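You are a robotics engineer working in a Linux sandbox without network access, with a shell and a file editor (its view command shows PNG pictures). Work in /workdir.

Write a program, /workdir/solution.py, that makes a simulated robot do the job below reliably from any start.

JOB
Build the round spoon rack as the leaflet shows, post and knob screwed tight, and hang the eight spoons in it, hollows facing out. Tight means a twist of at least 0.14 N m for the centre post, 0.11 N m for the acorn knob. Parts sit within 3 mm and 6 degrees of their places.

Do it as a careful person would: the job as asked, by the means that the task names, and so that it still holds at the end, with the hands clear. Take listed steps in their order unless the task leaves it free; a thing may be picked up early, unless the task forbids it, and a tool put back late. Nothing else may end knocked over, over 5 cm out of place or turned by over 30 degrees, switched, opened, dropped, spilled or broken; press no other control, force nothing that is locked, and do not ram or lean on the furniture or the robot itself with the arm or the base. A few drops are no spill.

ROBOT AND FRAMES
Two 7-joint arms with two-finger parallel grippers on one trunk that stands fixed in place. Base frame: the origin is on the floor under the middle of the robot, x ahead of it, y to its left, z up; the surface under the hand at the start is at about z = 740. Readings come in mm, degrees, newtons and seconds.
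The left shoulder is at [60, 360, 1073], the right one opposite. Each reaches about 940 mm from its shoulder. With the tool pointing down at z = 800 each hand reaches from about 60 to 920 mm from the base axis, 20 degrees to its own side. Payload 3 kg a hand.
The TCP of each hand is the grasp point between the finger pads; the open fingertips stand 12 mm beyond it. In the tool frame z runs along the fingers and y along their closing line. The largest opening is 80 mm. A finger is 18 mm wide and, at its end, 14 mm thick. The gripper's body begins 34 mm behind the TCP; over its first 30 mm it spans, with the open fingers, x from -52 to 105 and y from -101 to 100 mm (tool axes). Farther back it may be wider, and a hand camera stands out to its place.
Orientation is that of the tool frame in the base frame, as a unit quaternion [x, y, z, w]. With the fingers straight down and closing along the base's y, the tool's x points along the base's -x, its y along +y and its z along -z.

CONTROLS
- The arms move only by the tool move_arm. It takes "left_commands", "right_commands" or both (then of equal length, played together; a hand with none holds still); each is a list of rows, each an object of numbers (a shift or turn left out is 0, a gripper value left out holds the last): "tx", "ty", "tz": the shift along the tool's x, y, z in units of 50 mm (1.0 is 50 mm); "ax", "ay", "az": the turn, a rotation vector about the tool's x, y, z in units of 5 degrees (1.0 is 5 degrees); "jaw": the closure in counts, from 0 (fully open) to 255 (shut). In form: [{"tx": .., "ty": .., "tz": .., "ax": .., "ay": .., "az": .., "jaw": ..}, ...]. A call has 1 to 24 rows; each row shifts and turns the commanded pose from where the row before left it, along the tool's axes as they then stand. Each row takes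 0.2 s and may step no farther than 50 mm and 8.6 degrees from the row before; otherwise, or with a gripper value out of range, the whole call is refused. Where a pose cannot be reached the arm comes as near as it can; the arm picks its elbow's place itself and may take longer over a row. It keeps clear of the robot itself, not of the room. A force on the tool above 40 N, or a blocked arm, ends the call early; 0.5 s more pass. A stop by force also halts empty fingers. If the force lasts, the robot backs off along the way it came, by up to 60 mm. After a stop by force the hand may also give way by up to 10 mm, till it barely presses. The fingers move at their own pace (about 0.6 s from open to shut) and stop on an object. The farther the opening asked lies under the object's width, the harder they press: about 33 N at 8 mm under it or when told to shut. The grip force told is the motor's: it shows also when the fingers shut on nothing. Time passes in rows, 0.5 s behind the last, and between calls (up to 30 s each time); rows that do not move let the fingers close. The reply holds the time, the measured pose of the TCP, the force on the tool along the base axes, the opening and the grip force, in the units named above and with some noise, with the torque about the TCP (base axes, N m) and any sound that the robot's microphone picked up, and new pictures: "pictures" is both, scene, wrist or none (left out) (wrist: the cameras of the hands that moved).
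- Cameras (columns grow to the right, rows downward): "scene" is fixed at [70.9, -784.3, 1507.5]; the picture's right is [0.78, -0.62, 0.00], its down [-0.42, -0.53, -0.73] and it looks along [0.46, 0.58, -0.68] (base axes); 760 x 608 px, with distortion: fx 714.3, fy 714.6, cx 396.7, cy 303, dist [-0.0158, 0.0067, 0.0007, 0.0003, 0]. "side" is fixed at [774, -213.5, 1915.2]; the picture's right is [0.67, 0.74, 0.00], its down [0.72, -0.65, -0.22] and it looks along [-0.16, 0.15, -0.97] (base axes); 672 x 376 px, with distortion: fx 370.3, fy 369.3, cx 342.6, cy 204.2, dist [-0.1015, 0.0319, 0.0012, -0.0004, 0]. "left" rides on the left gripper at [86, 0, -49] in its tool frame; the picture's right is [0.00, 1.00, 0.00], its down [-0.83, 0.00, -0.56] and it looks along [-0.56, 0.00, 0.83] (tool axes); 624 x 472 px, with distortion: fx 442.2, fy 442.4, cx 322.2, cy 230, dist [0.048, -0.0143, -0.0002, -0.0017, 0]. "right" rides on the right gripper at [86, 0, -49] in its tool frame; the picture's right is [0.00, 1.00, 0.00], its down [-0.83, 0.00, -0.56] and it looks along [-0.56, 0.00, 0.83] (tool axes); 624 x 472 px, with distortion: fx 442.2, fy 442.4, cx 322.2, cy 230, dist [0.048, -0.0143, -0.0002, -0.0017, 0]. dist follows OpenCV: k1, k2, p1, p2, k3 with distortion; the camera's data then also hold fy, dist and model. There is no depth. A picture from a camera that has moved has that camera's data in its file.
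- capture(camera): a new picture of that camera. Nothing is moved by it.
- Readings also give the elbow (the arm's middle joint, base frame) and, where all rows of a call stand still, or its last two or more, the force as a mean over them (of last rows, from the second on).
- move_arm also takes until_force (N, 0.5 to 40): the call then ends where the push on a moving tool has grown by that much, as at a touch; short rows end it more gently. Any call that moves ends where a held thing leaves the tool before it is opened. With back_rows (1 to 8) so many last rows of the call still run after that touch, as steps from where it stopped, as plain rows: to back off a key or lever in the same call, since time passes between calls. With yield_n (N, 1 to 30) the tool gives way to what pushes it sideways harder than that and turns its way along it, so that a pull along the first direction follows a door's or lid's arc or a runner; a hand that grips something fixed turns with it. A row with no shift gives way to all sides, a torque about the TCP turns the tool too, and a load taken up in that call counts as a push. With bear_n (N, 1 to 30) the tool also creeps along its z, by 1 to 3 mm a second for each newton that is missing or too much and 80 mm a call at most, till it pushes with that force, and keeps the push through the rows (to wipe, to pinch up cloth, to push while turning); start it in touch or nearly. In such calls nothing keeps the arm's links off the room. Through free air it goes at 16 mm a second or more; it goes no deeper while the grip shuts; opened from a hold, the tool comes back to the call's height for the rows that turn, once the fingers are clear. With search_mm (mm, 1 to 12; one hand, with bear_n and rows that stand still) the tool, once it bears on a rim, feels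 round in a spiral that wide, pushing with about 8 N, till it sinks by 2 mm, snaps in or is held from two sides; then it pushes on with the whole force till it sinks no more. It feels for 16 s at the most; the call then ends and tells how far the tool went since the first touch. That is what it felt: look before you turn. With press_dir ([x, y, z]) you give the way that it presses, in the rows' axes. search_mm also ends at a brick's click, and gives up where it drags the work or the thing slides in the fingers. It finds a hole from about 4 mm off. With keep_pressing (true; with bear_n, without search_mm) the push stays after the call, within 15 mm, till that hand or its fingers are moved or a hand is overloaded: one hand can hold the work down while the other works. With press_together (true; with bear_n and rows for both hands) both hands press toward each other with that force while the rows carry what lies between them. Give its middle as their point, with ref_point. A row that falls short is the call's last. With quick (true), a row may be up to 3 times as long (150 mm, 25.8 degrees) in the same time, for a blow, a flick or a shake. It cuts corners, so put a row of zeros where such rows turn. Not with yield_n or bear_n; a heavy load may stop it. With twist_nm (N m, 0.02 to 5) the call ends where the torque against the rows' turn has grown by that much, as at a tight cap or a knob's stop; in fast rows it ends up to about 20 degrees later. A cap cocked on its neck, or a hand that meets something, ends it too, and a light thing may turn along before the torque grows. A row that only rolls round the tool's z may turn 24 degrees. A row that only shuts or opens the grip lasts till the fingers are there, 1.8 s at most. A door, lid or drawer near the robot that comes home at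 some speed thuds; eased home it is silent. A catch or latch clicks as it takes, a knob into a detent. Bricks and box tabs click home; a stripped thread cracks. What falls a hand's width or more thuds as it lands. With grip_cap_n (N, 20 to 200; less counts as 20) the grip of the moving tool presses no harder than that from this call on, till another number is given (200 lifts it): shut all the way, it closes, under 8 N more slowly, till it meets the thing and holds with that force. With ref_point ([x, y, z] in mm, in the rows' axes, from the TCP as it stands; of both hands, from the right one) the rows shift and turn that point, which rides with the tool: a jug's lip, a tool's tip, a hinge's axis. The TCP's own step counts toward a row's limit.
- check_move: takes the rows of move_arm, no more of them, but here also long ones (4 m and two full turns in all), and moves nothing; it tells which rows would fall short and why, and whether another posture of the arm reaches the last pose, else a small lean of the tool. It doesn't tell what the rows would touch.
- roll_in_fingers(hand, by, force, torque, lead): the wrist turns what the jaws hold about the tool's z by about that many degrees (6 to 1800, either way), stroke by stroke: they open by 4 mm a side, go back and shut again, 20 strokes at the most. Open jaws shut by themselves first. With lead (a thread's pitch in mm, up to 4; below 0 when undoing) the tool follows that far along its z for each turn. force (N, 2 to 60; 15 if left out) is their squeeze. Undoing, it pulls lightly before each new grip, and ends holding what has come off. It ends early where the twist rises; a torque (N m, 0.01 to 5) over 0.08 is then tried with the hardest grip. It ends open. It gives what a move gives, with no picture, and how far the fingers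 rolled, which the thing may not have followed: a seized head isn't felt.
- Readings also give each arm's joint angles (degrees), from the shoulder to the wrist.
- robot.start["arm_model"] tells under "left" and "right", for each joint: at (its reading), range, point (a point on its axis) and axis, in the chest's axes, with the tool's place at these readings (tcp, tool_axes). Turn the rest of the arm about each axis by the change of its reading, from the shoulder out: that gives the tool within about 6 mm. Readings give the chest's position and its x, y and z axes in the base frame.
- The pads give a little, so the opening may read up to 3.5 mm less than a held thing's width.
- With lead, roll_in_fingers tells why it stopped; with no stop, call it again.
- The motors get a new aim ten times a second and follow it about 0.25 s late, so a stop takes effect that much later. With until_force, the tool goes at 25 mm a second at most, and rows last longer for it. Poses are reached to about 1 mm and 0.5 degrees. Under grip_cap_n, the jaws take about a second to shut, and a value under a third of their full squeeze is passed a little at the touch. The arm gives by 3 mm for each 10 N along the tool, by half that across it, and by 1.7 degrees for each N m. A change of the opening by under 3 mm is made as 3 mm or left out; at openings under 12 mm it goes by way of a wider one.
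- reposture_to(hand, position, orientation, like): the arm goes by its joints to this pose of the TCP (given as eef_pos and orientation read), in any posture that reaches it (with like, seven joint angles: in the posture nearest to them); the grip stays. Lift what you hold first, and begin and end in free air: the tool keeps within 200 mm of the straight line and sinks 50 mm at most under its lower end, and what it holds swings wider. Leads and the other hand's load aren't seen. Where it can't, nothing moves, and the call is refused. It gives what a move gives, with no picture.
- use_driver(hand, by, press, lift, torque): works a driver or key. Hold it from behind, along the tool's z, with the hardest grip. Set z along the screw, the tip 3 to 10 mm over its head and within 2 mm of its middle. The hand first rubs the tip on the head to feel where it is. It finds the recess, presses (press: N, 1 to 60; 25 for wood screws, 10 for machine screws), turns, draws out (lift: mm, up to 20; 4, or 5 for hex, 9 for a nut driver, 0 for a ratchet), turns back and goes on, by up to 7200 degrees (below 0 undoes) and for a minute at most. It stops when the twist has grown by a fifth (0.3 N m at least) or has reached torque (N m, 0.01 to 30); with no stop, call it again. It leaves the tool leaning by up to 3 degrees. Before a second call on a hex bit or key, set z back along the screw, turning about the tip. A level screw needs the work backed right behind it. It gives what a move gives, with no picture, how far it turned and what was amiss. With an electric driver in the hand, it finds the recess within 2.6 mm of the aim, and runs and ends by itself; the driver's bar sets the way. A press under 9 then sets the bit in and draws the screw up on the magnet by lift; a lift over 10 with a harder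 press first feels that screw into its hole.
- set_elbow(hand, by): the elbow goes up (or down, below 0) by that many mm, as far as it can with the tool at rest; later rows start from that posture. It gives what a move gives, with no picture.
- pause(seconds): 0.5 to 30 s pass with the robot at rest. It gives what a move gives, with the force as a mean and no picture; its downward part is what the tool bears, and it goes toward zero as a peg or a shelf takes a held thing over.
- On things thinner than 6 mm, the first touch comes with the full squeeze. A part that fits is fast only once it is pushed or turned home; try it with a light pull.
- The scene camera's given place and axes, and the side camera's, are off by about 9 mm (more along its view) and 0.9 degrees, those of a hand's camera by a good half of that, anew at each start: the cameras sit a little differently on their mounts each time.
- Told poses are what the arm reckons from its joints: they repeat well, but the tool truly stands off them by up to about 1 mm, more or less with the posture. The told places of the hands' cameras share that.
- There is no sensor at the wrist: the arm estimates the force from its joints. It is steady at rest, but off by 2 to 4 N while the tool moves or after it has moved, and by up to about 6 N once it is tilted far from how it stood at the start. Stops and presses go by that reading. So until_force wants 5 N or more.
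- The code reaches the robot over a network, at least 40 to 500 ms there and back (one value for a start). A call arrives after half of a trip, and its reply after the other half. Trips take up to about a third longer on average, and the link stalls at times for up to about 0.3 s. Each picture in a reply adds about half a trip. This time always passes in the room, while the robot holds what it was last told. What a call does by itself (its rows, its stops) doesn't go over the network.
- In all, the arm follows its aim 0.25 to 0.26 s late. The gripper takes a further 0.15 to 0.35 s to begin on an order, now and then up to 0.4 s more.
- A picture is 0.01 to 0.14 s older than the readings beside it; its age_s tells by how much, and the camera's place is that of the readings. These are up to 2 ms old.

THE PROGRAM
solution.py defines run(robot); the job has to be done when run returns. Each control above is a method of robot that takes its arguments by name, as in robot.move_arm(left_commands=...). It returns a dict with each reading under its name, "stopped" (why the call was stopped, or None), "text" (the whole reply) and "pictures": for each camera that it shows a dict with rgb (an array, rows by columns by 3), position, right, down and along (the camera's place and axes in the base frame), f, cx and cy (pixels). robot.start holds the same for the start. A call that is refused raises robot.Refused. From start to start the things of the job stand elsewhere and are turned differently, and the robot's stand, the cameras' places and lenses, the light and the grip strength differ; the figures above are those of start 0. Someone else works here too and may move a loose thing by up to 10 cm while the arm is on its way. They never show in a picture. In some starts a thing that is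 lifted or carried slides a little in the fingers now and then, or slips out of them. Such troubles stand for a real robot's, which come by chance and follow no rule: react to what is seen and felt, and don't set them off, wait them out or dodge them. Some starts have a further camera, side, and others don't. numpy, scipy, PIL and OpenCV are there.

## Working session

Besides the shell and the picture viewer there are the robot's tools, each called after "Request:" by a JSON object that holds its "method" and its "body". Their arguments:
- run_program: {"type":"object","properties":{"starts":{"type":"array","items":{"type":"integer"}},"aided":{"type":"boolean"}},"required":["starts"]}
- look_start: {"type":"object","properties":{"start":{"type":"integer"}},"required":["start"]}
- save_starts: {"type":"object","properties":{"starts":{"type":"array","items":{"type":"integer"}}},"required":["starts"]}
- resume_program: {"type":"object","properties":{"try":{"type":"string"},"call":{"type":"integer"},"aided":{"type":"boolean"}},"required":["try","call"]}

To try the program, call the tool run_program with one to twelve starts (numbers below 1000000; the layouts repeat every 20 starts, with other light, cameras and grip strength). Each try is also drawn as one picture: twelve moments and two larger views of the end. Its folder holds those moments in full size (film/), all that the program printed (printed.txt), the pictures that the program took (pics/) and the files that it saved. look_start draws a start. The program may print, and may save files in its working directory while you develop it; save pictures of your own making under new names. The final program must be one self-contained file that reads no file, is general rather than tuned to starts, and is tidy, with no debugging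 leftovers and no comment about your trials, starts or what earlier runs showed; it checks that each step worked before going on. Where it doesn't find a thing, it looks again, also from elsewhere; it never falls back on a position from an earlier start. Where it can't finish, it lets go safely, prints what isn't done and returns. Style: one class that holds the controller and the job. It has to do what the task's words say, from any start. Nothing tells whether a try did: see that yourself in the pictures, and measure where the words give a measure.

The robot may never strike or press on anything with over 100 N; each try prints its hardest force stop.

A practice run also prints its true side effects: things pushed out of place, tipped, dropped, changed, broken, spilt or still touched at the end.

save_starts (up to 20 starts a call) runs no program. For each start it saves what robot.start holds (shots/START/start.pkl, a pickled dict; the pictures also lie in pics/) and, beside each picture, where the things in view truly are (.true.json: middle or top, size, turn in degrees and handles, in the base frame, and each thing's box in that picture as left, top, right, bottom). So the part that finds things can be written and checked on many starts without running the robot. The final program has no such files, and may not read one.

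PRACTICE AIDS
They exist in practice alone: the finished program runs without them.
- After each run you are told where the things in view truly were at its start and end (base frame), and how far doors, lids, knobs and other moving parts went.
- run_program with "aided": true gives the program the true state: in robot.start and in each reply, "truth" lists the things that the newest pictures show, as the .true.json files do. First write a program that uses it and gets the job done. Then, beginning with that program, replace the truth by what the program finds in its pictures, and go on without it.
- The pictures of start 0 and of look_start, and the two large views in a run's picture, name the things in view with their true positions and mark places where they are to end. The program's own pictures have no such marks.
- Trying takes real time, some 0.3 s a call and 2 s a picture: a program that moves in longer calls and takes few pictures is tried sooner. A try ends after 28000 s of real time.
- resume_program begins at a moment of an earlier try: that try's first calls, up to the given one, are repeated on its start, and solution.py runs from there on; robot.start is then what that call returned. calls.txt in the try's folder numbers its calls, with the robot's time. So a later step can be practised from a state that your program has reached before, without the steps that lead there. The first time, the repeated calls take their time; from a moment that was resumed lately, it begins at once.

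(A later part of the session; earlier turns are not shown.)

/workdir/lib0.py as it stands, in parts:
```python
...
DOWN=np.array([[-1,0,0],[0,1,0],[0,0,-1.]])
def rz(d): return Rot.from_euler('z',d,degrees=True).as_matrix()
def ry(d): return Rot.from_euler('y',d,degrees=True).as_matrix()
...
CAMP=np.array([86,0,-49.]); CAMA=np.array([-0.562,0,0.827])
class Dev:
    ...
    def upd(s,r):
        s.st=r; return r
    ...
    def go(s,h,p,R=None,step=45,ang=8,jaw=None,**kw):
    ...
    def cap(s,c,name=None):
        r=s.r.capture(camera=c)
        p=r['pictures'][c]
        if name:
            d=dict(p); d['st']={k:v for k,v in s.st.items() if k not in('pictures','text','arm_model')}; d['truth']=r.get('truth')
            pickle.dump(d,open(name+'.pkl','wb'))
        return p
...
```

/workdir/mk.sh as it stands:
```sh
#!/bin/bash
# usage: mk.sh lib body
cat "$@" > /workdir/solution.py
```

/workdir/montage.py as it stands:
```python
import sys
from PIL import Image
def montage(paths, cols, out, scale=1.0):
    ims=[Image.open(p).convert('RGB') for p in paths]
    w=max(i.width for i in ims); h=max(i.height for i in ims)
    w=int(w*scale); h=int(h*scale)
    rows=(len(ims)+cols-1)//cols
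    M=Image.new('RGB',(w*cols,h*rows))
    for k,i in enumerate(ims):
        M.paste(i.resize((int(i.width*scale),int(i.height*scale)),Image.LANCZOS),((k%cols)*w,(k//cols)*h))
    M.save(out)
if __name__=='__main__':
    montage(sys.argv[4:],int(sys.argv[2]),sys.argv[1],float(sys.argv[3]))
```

View /workdir/v/a.png

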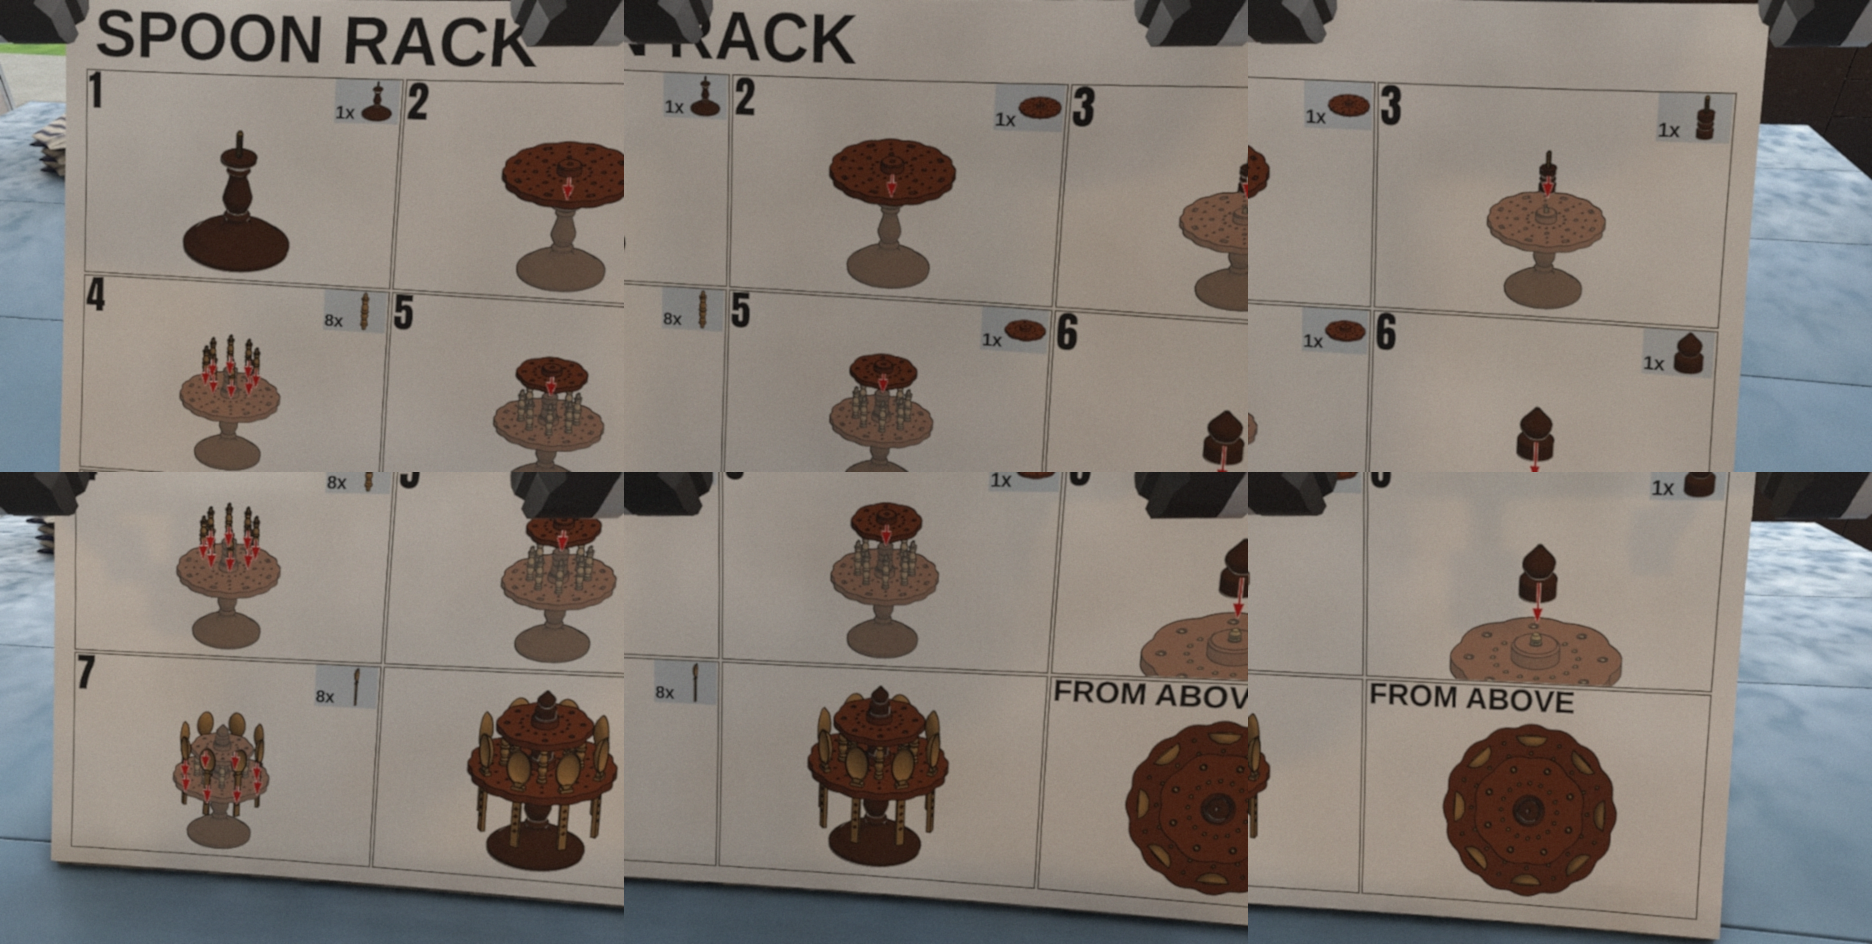

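View /workdir/v/b.png

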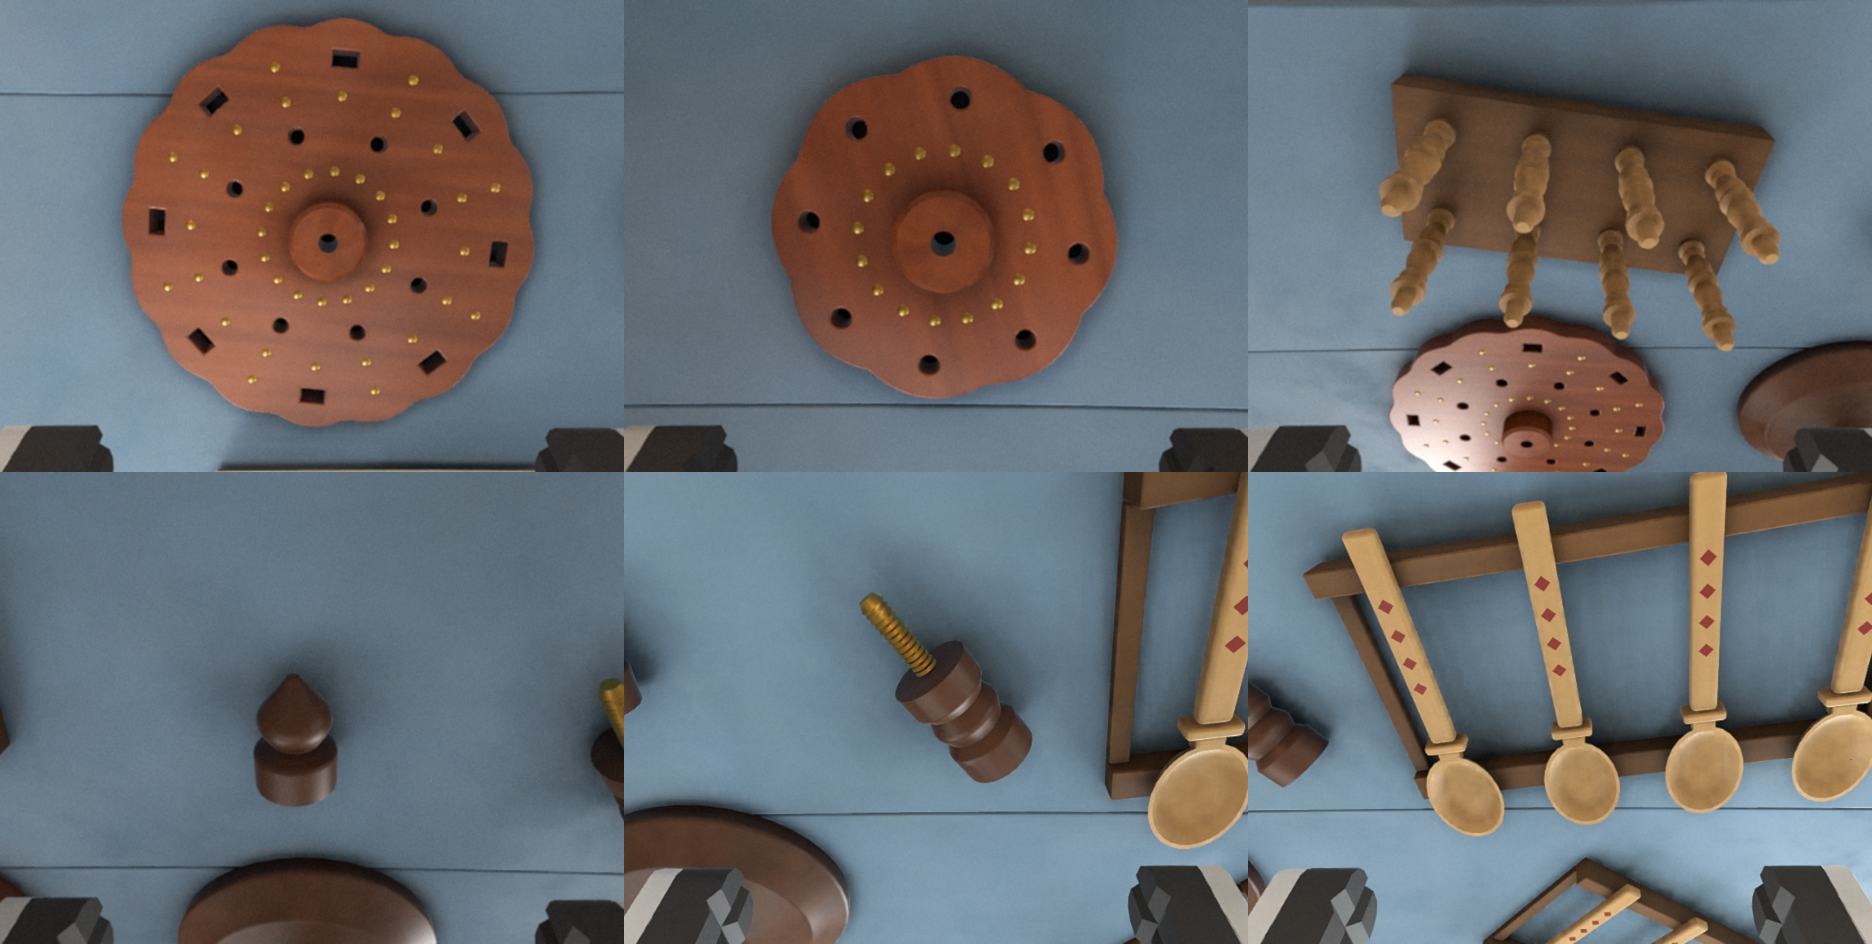

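View /workdir/v/c.png

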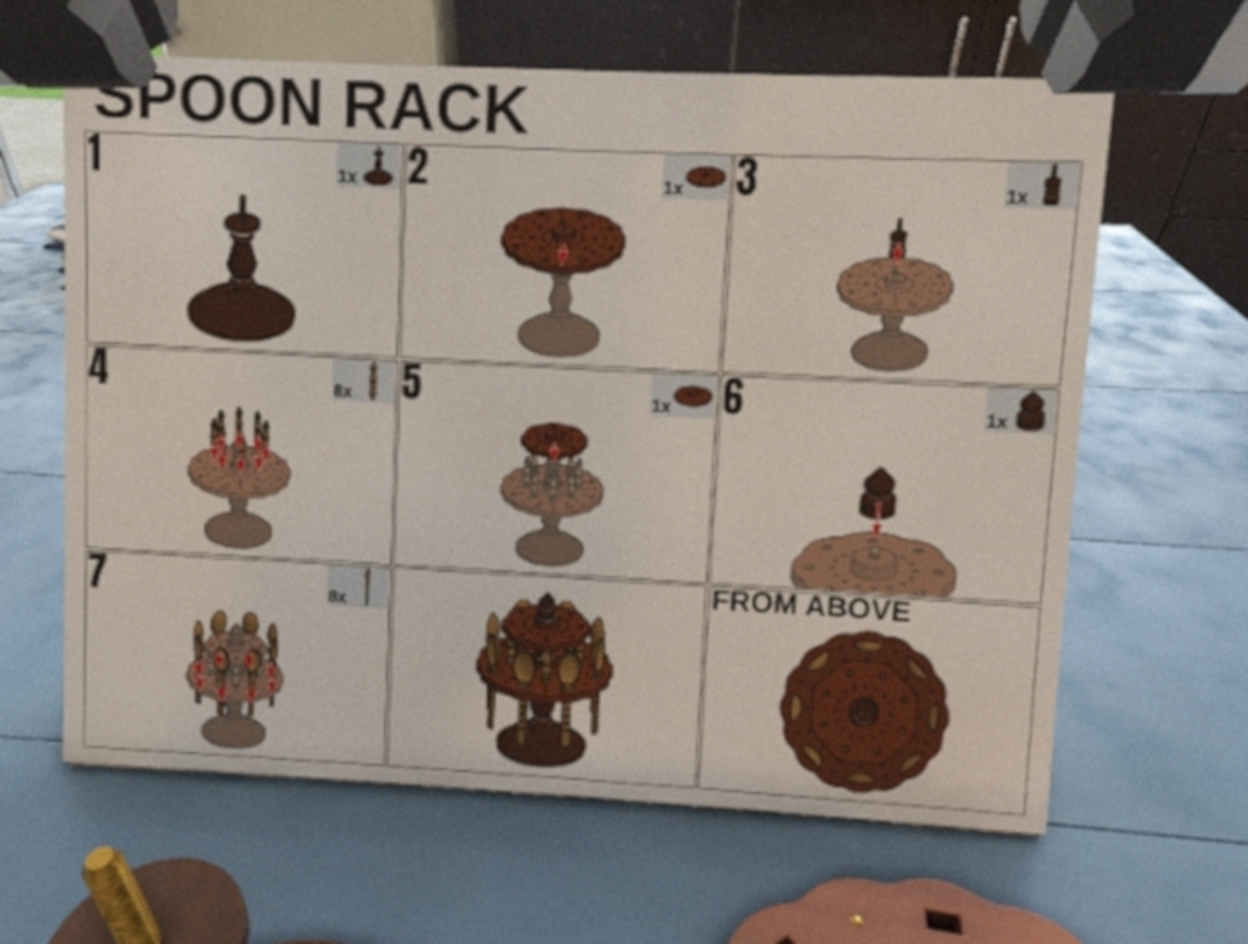

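```bash
cd /workdir; cat > e2.py <<'E'
def still(d,h,n=2):
    r=d.upd(d.r.move_arm(**{h+'_commands':[{}]*n}))
    print('   still',r[h+'_eef_pos'],r[h+'_orientation'],r[h+'_contact_force'],r[h+'_wrist_torque'],r['time'])
def run(robot):
    d=Dev(robot)
    h='right'
    d.go(h,[600,-312,950],DOWN); still(d,h); still(d,h); still(d,h,10)
    for i in range(4):
        r=d.upd(robot.move_arm(right_commands=[{'tx':0.01}])); print(r[h+'_eef_pos'],r[h+'_orientation'],r['time'])
    for i in range(4):
        r=d.upd(robot.move_arm(right_commands=[{'tx':-0.01}])); print(r[h+'_eef_pos'],r[h+'_orientation'],r['time'])
    for i in range(4):
        r=d.upd(robot.move_arm(right_commands=[{'ty':0.01}])); print(r[h+'_eef_pos'],r[h+'_orientation'],r['time'])
    for i in range(4):
        r=d.upd(robot.move_arm(right_commands=[{'ty':-0.01}])); print(r[h+'_eef_pos'],r[h+'_orientation'],r['time'])
    for i in range(3):
        r=d.upd(robot.move_arm(right_commands=[{'tz':2/2.1}]*2+[{'tz':-2/2.1}]*2)); print(r[h+'_eef_pos'],r[h+'_orientation'],r['time'])
    for i in range(3):
        r=d.upd(robot.move_arm(right_commands=[{'ty':2/2.1}]*2+[{'ty':-2/2.1}]*2)); print(r[h+'_eef_pos'],r[h+'_orientation'],r['time'])
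    def look(h,t,dist,R,name):
        p=np.array(t,float)-R@(CAMP+CAMA*dist)
        d.go(h,p,R); still(d,h,3); pic=d.cap(h,name); print('age',pic['age_s'])
    k=0
    for yaw,tilt,dist in [(0,0,220),(0,30,240),(60,0,220),(100,15,230),(-60,0,220),(-100,15,230),(-30,0,150),(0,-10,300)]:
        if k==4: d.go(h,[650,-312,950],DOWN)
        look(h,[703,-312,752],dist,rz(yaw)@ry(tilt)@DOWN,f'w{k}'); k+=1
    look(h,[563,-565,752],150,ry(30)@DOWN,'c0')
    look(h,[563,-565,752],150,ry(0)@DOWN,'c1')
    look(h,[563,-565,752],150,rz(-80)@ry(0)@DOWN,'c2')
    d.go(h,[533,-400,950],DOWN)
    look(h,[510,-275,790],200,ry(30)@DOWN,'s0')
    look(h,[510,-275,790],200,rz(80)@ry(0)@DOWN,'s1')
    d.go(h,[533,-150,950],DOWN)
    look(h,[543,-80,752],135,ry(32)@DOWN,'k0')
    look(h,[543,-80,752],150,rz(70)@ry(0)@DOWN,'k1')
    look(h,[567,20,752],135,ry(32)@DOWN,'p0')
    look(h,[567,20,752],150,rz(50)@DOWN,'p1')
    d.go(h,[533,-150,1000],DOWN)
    look(h,[692,-95,830],260,rz(20)@ry(-35)@DOWN,'f0')
    look(h,[692,-95,880],160,rz(20)@ry(-20)@DOWN,'f1')
    d.go(h,[533,-312,1000],DOWN)
    h='left'
    look(h,[547,165,756],190,rz(9)@ry(33)@DOWN,'sp0')
    look(h,[547,165,756],170,rz(-81)@ry(33)@DOWN,'sp1')
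    look(h,[555,108,756],170,rz(-81)@ry(0)@DOWN,'sp2')
    look(h,[529,280,756],190,rz(-81)@ry(-20)@DOWN,'sp3')
    d.go(h,[533,312,1000],DOWN)
E
./mk.sh lib0.py e2.py
```

```text
(no output)
```

Request:
{"method": "run_program", "body": {"starts": [0]}}

```text
start 0: the program ran to its end; ended at 127 s after 101 calls; force stops 1, the hardest at 51 N; side effects: none; picture: runs/003_start0/film.png
truly, at the start (base frame, mm): spoon rack foot middle [692.0, -95.0, 819.0], turned 74.0 degrees; large spoon wheel middle [703.0, -312.0, 753.0], turned -96.0 degrees; small crown wheel middle [563.0, -565.0, 751.0], turned 16.0 degrees; boxwood spindle middle [498.0, -210.0, 784.0], turned -99.0 degrees; boxwood spindle middle [491.0, -252.0, 784.0], turned -99.0 degrees; boxwood spindle middle [484.0, -293.0, 784.0], turned -99.0 degrees; boxwood spindle middle [478.0, -335.0, 784.0], turned -99.0 degrees; boxwood spindle middle [541.0, -218.0, 784.0], turned -99.0 degrees; boxwood spindle middle [535.0, -259.0, 784.0], turned -99.0 degrees; boxwood spindle middle [528.0, -300.0, 784.0], turned -99.0 degrees; boxwood spindle middle [521.0, -342.0, 784.0], turned -99.0 degrees; boxwood spoon middle [529.0, 280.0, 756.0], turned -81.0 degrees; boxwood spoon middle [538.0, 223.0, 756.0], turned -81.0 degrees; boxwood spoon middle [547.0, 165.0, 756.0], turned -81.0 degrees; boxwood spoon middle [555.0, 108.0, 756.0], turned -81.0 degrees; boxwood spoon middle [853.0, 296.0, 756.0], turned -127.0 degrees
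truly, at the end (base frame, mm): spoon rack foot middle [697.0, -95.0, 819.0], turned 74.0 degrees; large spoon wheel middle [703.0, -312.0, 753.0], turned -96.0 degrees; small crown wheel middle [563.0, -565.0, 751.0], turned 16.0 degrees; boxwood spindle middle [498.0, -210.0, 784.0], turned -99.0 degrees; boxwood spindle middle [491.0, -252.0, 784.0], turned -99.0 degrees; boxwood spindle middle [484.0, -293.0, 784.0], turned -99.0 degrees; boxwood spindle middle [478.0, -335.0, 784.0], turned -99.0 degrees; boxwood spindle middle [541.0, -218.0, 784.0], turned -99.0 degrees; boxwood spindle middle [535.0, -259.0, 784.0], turned -99.0 degrees; boxwood spindle middle [528.0, -300.0, 784.0], turned -99.0 degrees; boxwood spindle middle [521.0, -342.0, 784.0], turned -99.0 degrees; boxwood spoon middle [529.0, 280.0, 756.0], turned -81.0 degrees; boxwood spoon middle [538.0, 223.0, 756.0], turned -81.0 degrees; boxwood spoon middle [547.0, 165.0, 756.0], turned -81.0 degrees; boxwood spoon middle [555.0, 108.0, 756.0], turned -81.0 degrees; boxwood spoon middle [853.0, 296.0, 756.0], turned -127.0 degrees
05] 90.7
age 0.038
right go [608.8  20.  799.8] err [-0.5  0.4  0.1] ang 0.2 F [-0.7, 1.0, 0.0] w 80.0 q [20.6, 61.6, 15.8, 62.7, 2.5, 84.5, 30.7] None t 93.5
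   still [608.5, 20.0, 799.9] [-0.003, 0.961, 0.002, -0.276] [0.1, 0.9, 0.2] [0.18, 0.03, -0.05] 94.8
age 0.043
right go [568.1  21.3 827. ] err [0.4 0.3 0.2] ang 0.35 F [-0.2, 2.5, -0.6] w 80.0 q [18.6, 36.5, 19.3, 106.9, -17.8, 39.9, -1.8] None t 97.2
   still [568.5, 21.8, 827.3] [-0.421, 0.907, 0.0, -0.004] [-1.0, 3.3, 0.0] [-0.15, -0.19, 0.07] 98.5
age 0.026
right go [ 533. -150. 1000.] err [-0.9 -0.3 -0.1] ang 0.53 F [-0.9, 1.9, 0.4] w 80.0 q [9.3, -0.6, 14.7, 130.5, 0.1, 49.5, 24.0] None t 101.0
right go [ 556.2 -144.4  931.5] err [-0.6 -0.3 -0.2] ang 0.46 F [-2.3, 2.5, 1.8] w 80.0 q [50.8, 9.5, -31.3, 148.5, -20.7, -12.4, 22.7] None t 103.7
   still [555.6, -144.8, 931.3] [-0.168, 0.939, 0.053, 0.295] [-2.3, 1.8, 2.0] [0.08, -0.07, 0.26] 104.9
age 0.031
right go [ 661.8 -106.   957. ] err [0.1 0.2 0.3] ang 0.24 F [-0.7, 1.7, 3.2] w 80.0 q [15.5, 18.5, 7.4, 118.6, -7.4, 23.1, 8.5] None t 106.7
   still [661.7, -105.9, 957.3] [-0.17, 0.97, 0.032, 0.172] [-1.0, 1.7, 3.1] [0.18, 0.06, -0.02] 108.0
age 0.042
right go [ 533. -312. 1000.] err [0.2 0.5 0.1] ang 0.26 F [-0.5, 3.9, -1.0] w 80.0 q [5.1, -7.0, 0.8, 137.9, -0.1, 49.1, 6.1] None t 110.0
left go [588.  171.5 858. ] err [0.3 0.1 0.7] ang 0.26 F [1.0, 2.2, 0.9] w 80.0 q [10.1, 35.9, 6.0, 97.7, 10.1, 77.1, 20.2] None t 111.7
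   still [587.9, 171.9, 858.5] [-0.077, 0.956, -0.023, -0.282] [1.3, 2.3, 0.1] [-0.44, 0.11, 0.07] 112.9
age 0.042
left go [553.6 123.6 838. ] err [ 0.1 -0.2  0.3] ang 0.4 F [-1.7, 1.9, 0.2] w 80.0 q [21.3, 32.4, 12.5, 108.7, -33.4, 67.7, -27.4] None t 116.2
   still [553.9, 123.6, 838.1] [0.623, 0.729, 0.185, -0.216] [-1.6, 1.5, 0.0] [-0.22, -0.34, -0.06] 117.4
age 0.023
left go [553.5 117.4 847.6] err [-0.1 -0.1  0.5] ang 0.27 F [-1.4, 1.9, -0.8] w 80.0 q [3.8, 22.7, 21.6, 126.8, -15.0, 33.1, -44.5] None t 119.2
   still [553.4, 117.8, 847.6] [0.65, 0.76, -0.001, -0.003] [-1.4, 2.3, -0.8] [-0.43, -0.02, 0.21] 120.5
age 0.031
left go [520.2 335.8 850.5] err [ 0.1 -0.  -1.6] ang 0.62 F [0.4, 1.1, 0.0] w 80.0 q [-45.0, 14.3, 43.9, 145.7, 27.2, 23.5, -108.3] None t 122.3
   still [520.6, 335.3, 848.9] [0.64, 0.748, -0.113, 0.134] [0.0, 2.0, -0.6] [-0.47, 0.07, -0.03] 123.6
age 0.025
left go [ 533.  312. 1000.] err [-0.2  0.6 -0.2] ang 0.28 F [0.0, 2.4, -1.2] w 80.0 q [-39.7, -10.0, 45.1, 138.0, 9.1, 49.4, -0.9] None t 126.6
```

```bash
cd /workdir; cat runs/003_start0/printed.txt
```

```text
right go [ 600. -312.  950.] err [0.  0.2 0. ] ang 0.11 F [0.0, 2.1, 1.2] w 80.0 q [0.5, 8.3, 4.7, 127.3, -0.9, 44.5, 5.7] None t 1.4
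   still [599.7, -312.2, 949.5] [-0.001, 1.0, 0.0, 0.0] [0.8, 2.5, 1.3] [-0.24, 0.19, 0.01] 2.5
   still [599.7, -312.2, 949.5] [-0.001, 1.0, 0.0, 0.0] [0.7, 2.6, 1.5] [-0.23, 0.17, 0.03] 3.5
   still [599.7, -312.2, 949.5] [-0.001, 1.0, 0.0, 0.0] [0.6, 2.7, 1.3] [-0.23, 0.17, 0.02] 6.2
[599.7, -312.2, 949.5] [-0.001, 1.0, 0.0, 0.0] 7.0
[599.7, -312.2, 949.5] [-0.001, 1.0, 0.0, 0.0] 7.8
[598.2, -312.3, 949.9] [-0.001, 1.0, 0.0, 0.0] 8.7
[598.2, -312.3, 949.7] [-0.001, 1.0, 0.0, 0.0] 9.5
[598.2, -312.3, 949.7] [-0.001, 1.0, 0.0, 0.0] 10.3
[598.2, -312.3, 949.7] [-0.001, 1.0, 0.0, 0.0] 11.2
[599.6, -312.2, 949.3] [-0.001, 1.0, 0.0, 0.0] 12.0
[599.6, -312.3, 949.5] [-0.001, 1.0, 0.0, 0.0] 12.9
[599.6, -312.3, 949.4] [-0.001, 1.0, 0.0, 0.0] 13.7
[600.3, -311.2, 949.7] [-0.001, 1.0, 0.0, 0.0] 14.5
[600.4, -311.2, 949.7] [-0.001, 1.0, 0.0, 0.0] 15.4
[600.1, -309.9, 949.7] [-0.001, 1.0, 0.0, 0.0] 16.3
[599.3, -310.7, 949.8] [-0.001, 1.0, 0.0, 0.0] 17.2
[600.5, -311.5, 949.8] [-0.001, 1.0, 0.0, 0.0] 18.0
[600.5, -311.5, 949.8] [-0.001, 1.0, 0.0, 0.0] 18.8
[599.7, -312.2, 949.8] [-0.001, 1.0, 0.0, 0.0] 19.7
[599.8, -312.2, 950.0] [-0.001, 1.0, 0.0, 0.001] 21.1
[600.2, -312.0, 949.6] [-0.001, 1.0, 0.0, 0.001] 22.6
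[600.4, -312.7, 949.5] [-0.001, 1.0, 0.0, 0.001] 24.0
[601.0, -311.2, 950.2] [-0.001, 1.0, 0.0, 0.0] 26.2
[600.4, -311.6, 950.4] [0.0, 1.0, 0.001, 0.0] 27.8
[600.4, -311.8, 950.5] [-0.001, 1.0, 0.002, 0.0] 29.2
right go [ 665.4 -312.   884.9] err [0.2 0.8 0.3] ang 0.49 F [-1.3, 1.3, 0.3] w 80.0 q [1.4, 24.4, 3.4, 114.5, -2.6, 41.2, 6.8] None t 30.4
   still [664.8, -312.7, 884.1] [0.003, 1.0, -0.003, 0.001] [-1.0, 1.5, 1.5] [0.04, -0.16, -0.07] 32.4
age 0.022
right go [ 735.4 -312.   905.9] err [-0.3 -0.9 -0.3] ang 0.31 F [0.1, 1.5, 0.4] w 80.0 q [1.7, 59.3, 3.5, 48.0, -0.8, 103.0, 4.2] None t 34.4
   still [735.5, -312.6, 906.0] [-0.001, 0.965, 0.001, -0.26] [-0.4, 1.5, -0.8] [0.09, -0.14, 0.06] 35.6
age 0.039
right go [ 684.2 -344.6  884.9] err [-0.4  0.5  0.5] ang 0.55 F [-2.4, 3.1, -0.5] w 80.0 q [-11.1, 27.2, 13.3, 110.8, -9.2, 42.8, -52.9] None t 38.3
   still [684.2, -344.3, 885.5] [-0.501, 0.866, -0.002, 0.0] [-1.9, 3.2, -0.3] [-0.11, -0.15, 0.1] 39.5
age 0.022
right go [ 703.9 -317.2  899.6] err [ 0.8 -0.2 -0.6] ang 0.25 F [-0.9, 2.8, 1.0] w 80.0 q [-5.3, 29.3, 13.3, 105.0, -28.7, 49.1, -74.4] None t 41.6
   still [704.6, -317.4, 899.1] [0.759, -0.638, 0.099, 0.083] [-0.8, 3.2, 0.7] [-0.21, -0.12, 0.16] 42.8
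age 0.029
right go [ 650. -312.  950.] err [-0.6 -0.1  0.3] ang 0.28 F [-2.0, 3.0, 0.7] w 80.0 q [-0.6, 15.6, 5.5, 116.9, -2.1, 47.5, 6.3] None t 46.2
right go [ 684.2 -279.4  884.9] err [-0.1  0.2 -0.2] ang 0.43 F [-3.3, 3.4, 0.8] w 80.0 q [9.9, 27.5, -2.7, 109.2, 2.1, 43.6, 65.8] None t 48.5
   still [684.0, -278.8, 884.7] [0.497, 0.868, 0.0, -0.003] [-2.9, 3.1, 1.1] [-0.22, -0.4, 0.08] 49.7
age 0.046
right go [ 703.9 -306.8  899.6] err [-0.2  0.4 -0.1] ang 0.48 F [-0.6, 1.3, 0.0] w 80.0 q [4.4, 27.6, -2.5, 107.7, 23.4, 43.7, 85.7] None t 51.8
   still [703.6, -306.7, 899.5] [0.76, 0.636, 0.102, -0.083] [-1.0, 1.1, 0.0] [-0.04, -0.12, 0.07] 53.0
age 0.019
right go [ 704.5 -312.8  827. ] err [ 0.5 -0.1  0.4] ang 0.27 F [-0.9, 2.9, 0.3] w 80.0 q [1.7, 36.1, 2.6, 104.6, -2.5, 39.6, 35.7] None t 55.7
   still [704.8, -312.7, 827.2] [0.261, 0.965, -0.001, -0.002] [-1.0, 2.1, 0.7] [-0.07, -0.15, 0.08] 56.9
age 0.025
right go [ 587.1 -312.   933.7] err [-0.3 -1.1 -0.7] ang 0.53 F [0.5, 1.4, 0.4] w 80.0 q [-3.5, 5.2, 8.5, 138.3, -3.2, 26.3, 7.4] None t 58.8
   still [586.5, -313.1, 933.2] [-0.003, 0.996, 0.002, 0.09] [-1.3, 1.2, 0.7] [0.04, -0.08, 0.09] 60.0
age 0.036
right go [ 602.  -565.   816.1] err [-0.8 -0.1  1.5] ang 0.29 F [-0.2, 1.0, 0.4] w 80.0 q [-15.6, 41.7, -2.8, 93.6, -7.4, 73.7, -14.1] None t 62.3
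   still [601.2, -564.9, 816.5] [0.001, 0.966, -0.001, -0.26] [-1.1, 0.7, -0.4] [-0.07, -0.26, 0.01] 63.5
age 0.033
right go [ 564.7 -565.   827. ] err [-0.1 -0.3  0.2] ang 0.32 F [-0.7, 0.1, 0.3] w 80.0 q [-22.7, 23.0, 0.5, 128.4, -0.6, 28.3, -21.6] None t 65.2
   still [564.6, -565.1, 827.0] [0.0, 1.0, -0.001, 0.0] [-0.8, 0.0, 0.7] [0.23, -0.03, 0.07] 66.4
age 0.051
right go [ 563.3 -566.7  827. ] err [-0.4  0.3  0.4] ang 0.27 F [-1.1, 0.1, 1.7] w 80.0 q [-7.3, 23.7, -14.2, 128.2, 12.2, 29.2, 48.9] None t 69.5
   still [563.2, -566.6, 827.1] [0.642, 0.767, 0.002, -0.001] [-0.9, 0.9, 1.5] [0.1, -0.1, 0.07] 70.7
age 0.042
right go [ 533. -400.  950.] err [ 0.3  0.  -0.5] ang 0.11 F [-0.8, 1.1, 1.0] w 80.0 q [-1.8, -1.8, -3.1, 140.7, -0.2, 41.1, -4.8] None t 73.6
right go [ 545.3 -275.   904. ] err [ 0.2  0.2 -0.2] ang 0.17 F [0.3, 0.4, -0.1] w 80.0 q [5.1, 20.7, 3.5, 114.3, 3.3, 74.9, 7.1] None t 75.2
   still [545.4, -275.0, 903.8] [0.002, 0.966, 0.001, -0.259] [-0.1, 0.8, -0.3] [0.02, -0.13, -0.05] 76.5
age 0.048
right go [ 505.4 -301.   906.4] err [ 1.  -0.5  0.1] ang 0.36 F [1.2, 0.3, 1.2] w 80.0 q [-0.1, -0.2, 7.6, 147.0, -0.3, 33.0, -72.3] None t 79.5
   still [506.5, -301.4, 906.6] [-0.641, 0.767, -0.003, 0.001] [0.9, 0.5, 1.7] [0.25, 0.02, 0.04] 80.7
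age 0.02
right go [ 533. -150.  950.] err [-1.7  0.3  0.1] ang 0.47 F [-1.5, 0.3, 0.1] w 80.0 q [9.8, 4.7, 14.2, 132.3, -1.5, 43.7, 25.1] None t 83.6
right go [584.8 -80.  799.8] err [0.2 2.  0.9] ang 0.48 F [-2.6, 1.7, 1.7] w 80.0 q [11.6, 47.7, 15.8, 88.2, 1.3, 74.3, 24.4] stopped in row 4 (right hand): the force on the tool passed its limit at 51 N (the readings are from after the stop); the commanded pose is now the measured one t 85.4
   still [584.9, -78.2, 800.9] [-0.003, 0.962, 0.0, -0.273] [-2.6, 1.7, 1.8] [0.0, -0.53, 0.22] 86.6
age 0.022
right go [543.6 -78.4 827. ] err [-0.2  0.2  0.4] ang 0.23 F [-2.0, 1.2, 0.0] w 80.0 q [4.9, 27.4, 24.3, 124.4, -21.3, 32.0, -25.0] None t 89.5
   still [543.4, -78.2, 827.5] [-0.574, 0.819, -0.003, 0.001] [-2.5, 2.1, 0.9] [-0.1, -0.28, 0.05] 90.7
age 0.038
right go [608.8  20.  799.8] err [-0.5  0.4  0.1] ang 0.2 F [-0.7, 1.0, 0.0] w 80.0 q [20.6, 61.6, 15.8, 62.7, 2.5, 84.5, 30.7] None t 93.5
   still [608.5, 20.0, 799.9] [-0.003, 0.961, 0.002, -0.276] [0.1, 0.9, 0.2] [0.18, 0.03, -0.05] 94.8
age 0.043
right go [568.1  21.3 827. ] err [0.4 0.3 0.2] ang 0.35 F [-0.2, 2.5, -0.6] w 80.0 q [18.6, 36.5, 19.3, 106.9, -17.8, 39.9, -1.8] None t 97.2
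   still [568.5, 21.8, 827.3] [-0.421, 0.907, 0.0, -0.004] [-1.0, 3.3, 0.0] [-0.15, -0.19, 0.07] 98.5
age 0.026
right go [ 533. -150. 1000.] err [-0.9 -0.3 -0.1] ang 0.53 F [-0.9, 1.9, 0.4] w 80.0 q [9.3, -0.6, 14.7, 130.5, 0.1, 49.5, 24.0] None t 101.0
right go [ 556.2 -144.4  931.5] err [-0.6 -0.3 -0.2] ang 0.46 F [-2.3, 2.5, 1.8] w 80.0 q [50.8, 9.5, -31.3, 148.5, -20.7, -12.4, 22.7] None t 103.7
   still [555.6, -144.8, 931.3] [-0.168, 0.939, 0.053, 0.295] [-2.3, 1.8, 2.0] [0.08, -0.07, 0.26] 104.9
age 0.031
right go [ 661.8 -106.   957. ] err [0.1 0.2 0.3] ang 0.24 F [-0.7, 1.7, 3.2] w 80.0 q [15.5, 18.5, 7.4, 118.6, -7.4, 23.1, 8.5] None t 106.7
   still [661.7, -105.9, 957.3] [-0.17, 0.97, 0.032, 0.172] [-1.0, 1.7, 3.1] [0.18, 0.06, -0.02] 108.0
age 0.042
right go [ 533. -312. 1000.] err [0.2 0.5 0.1] ang 0.26 F [-0.5, 3.9, -1.0] w 80.0 q [5.1, -7.0, 0.8, 137.9, -0.1, 49.1, 6.1] None t 110.0
left go [588.  171.5 858. ] err [0.3 0.1 0.7] ang 0.26 F [1.0, 2.2, 0.9] w 80.0 q [10.1, 35.9, 6.0, 97.7, 10.1, 77.1, 20.2] None t 111.7
   still [587.9, 171.9, 858.5] [-0.077, 0.956, -0.023, -0.282] [1.3, 2.3, 0.1] [-0.44, 0.11, 0.07] 112.9
age 0.042
left go [553.6 123.6 838. ] err [ 0.1 -0.2  0.3] ang 0.4 F [-1.7, 1.9, 0.2] w 80.0 q [21.3, 32.4, 12.5, 108.7, -33.4, 67.7, -27.4] None t 116.2
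   still [553.9, 123.6, 838.1] [0.623, 0.729, 0.185, -0.216] [-1.6, 1.5, 0.0] [-0.22, -0.34, -0.06] 117.4
age 0.023
left go [553.5 117.4 847.6] err [-0.1 -0.1  0.5] ang 0.27 F [-1.4, 1.9, -0.8] w 80.0 q [3.8, 22.7, 21.6, 126.8, -15.0, 33.1, -44.5] None t 119.2
   still [553.4, 117.8, 847.6] [0.65, 0.76, -0.001, -0.003] [-1.4, 2.3, -0.8] [-0.43, -0.02, 0.21] 120.5
age 0.031
left go [520.2 335.8 850.5] err [ 0.1 -0.  -1.6] ang 0.62 F [0.4, 1.1, 0.0] w 80.0 q [-45.0, 14.3, 43.9, 145.7, 27.2, 23.5, -108.3] None t 122.3
   still [520.6, 335.3, 848.9] [0.64, 0.748, -0.113, 0.134] [0.0, 2.0, -0.6] [-0.47, 0.07, -0.03] 123.6
age 0.025
left go [ 533.  312. 1000.] err [-0.2  0.6 -0.2] ang 0.28 F [0.0, 2.4, -1.2] w 80.0 q [-39.7, -10.0, 45.1, 138.0, 9.1, 49.4, -0.9] None t 126.6
```

```bash
cd /workdir; cat > pk.py <<'E'
import sys,pickle,os
from PIL import Image
from montage import montage
d=sys.argv[1]; cols=int(sys.argv[2]); sc=float(sys.argv[3]); ps=[]
for n in sys.argv[4:]:
    p=pickle.load(open(f'{d}/{n}.pkl','rb')); Image.fromarray(p['rgb']).save(f'/tmp/{n}.png'); ps.append(f'/tmp/{n}.png')
montage(ps,cols,'/workdir/v/a.png',sc)
E
python3 pk.py runs/003_start0 3 1 k0 p0 f0 f1 sp0 sp2 sp3 s0 c1
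```

```text
(no output)
```

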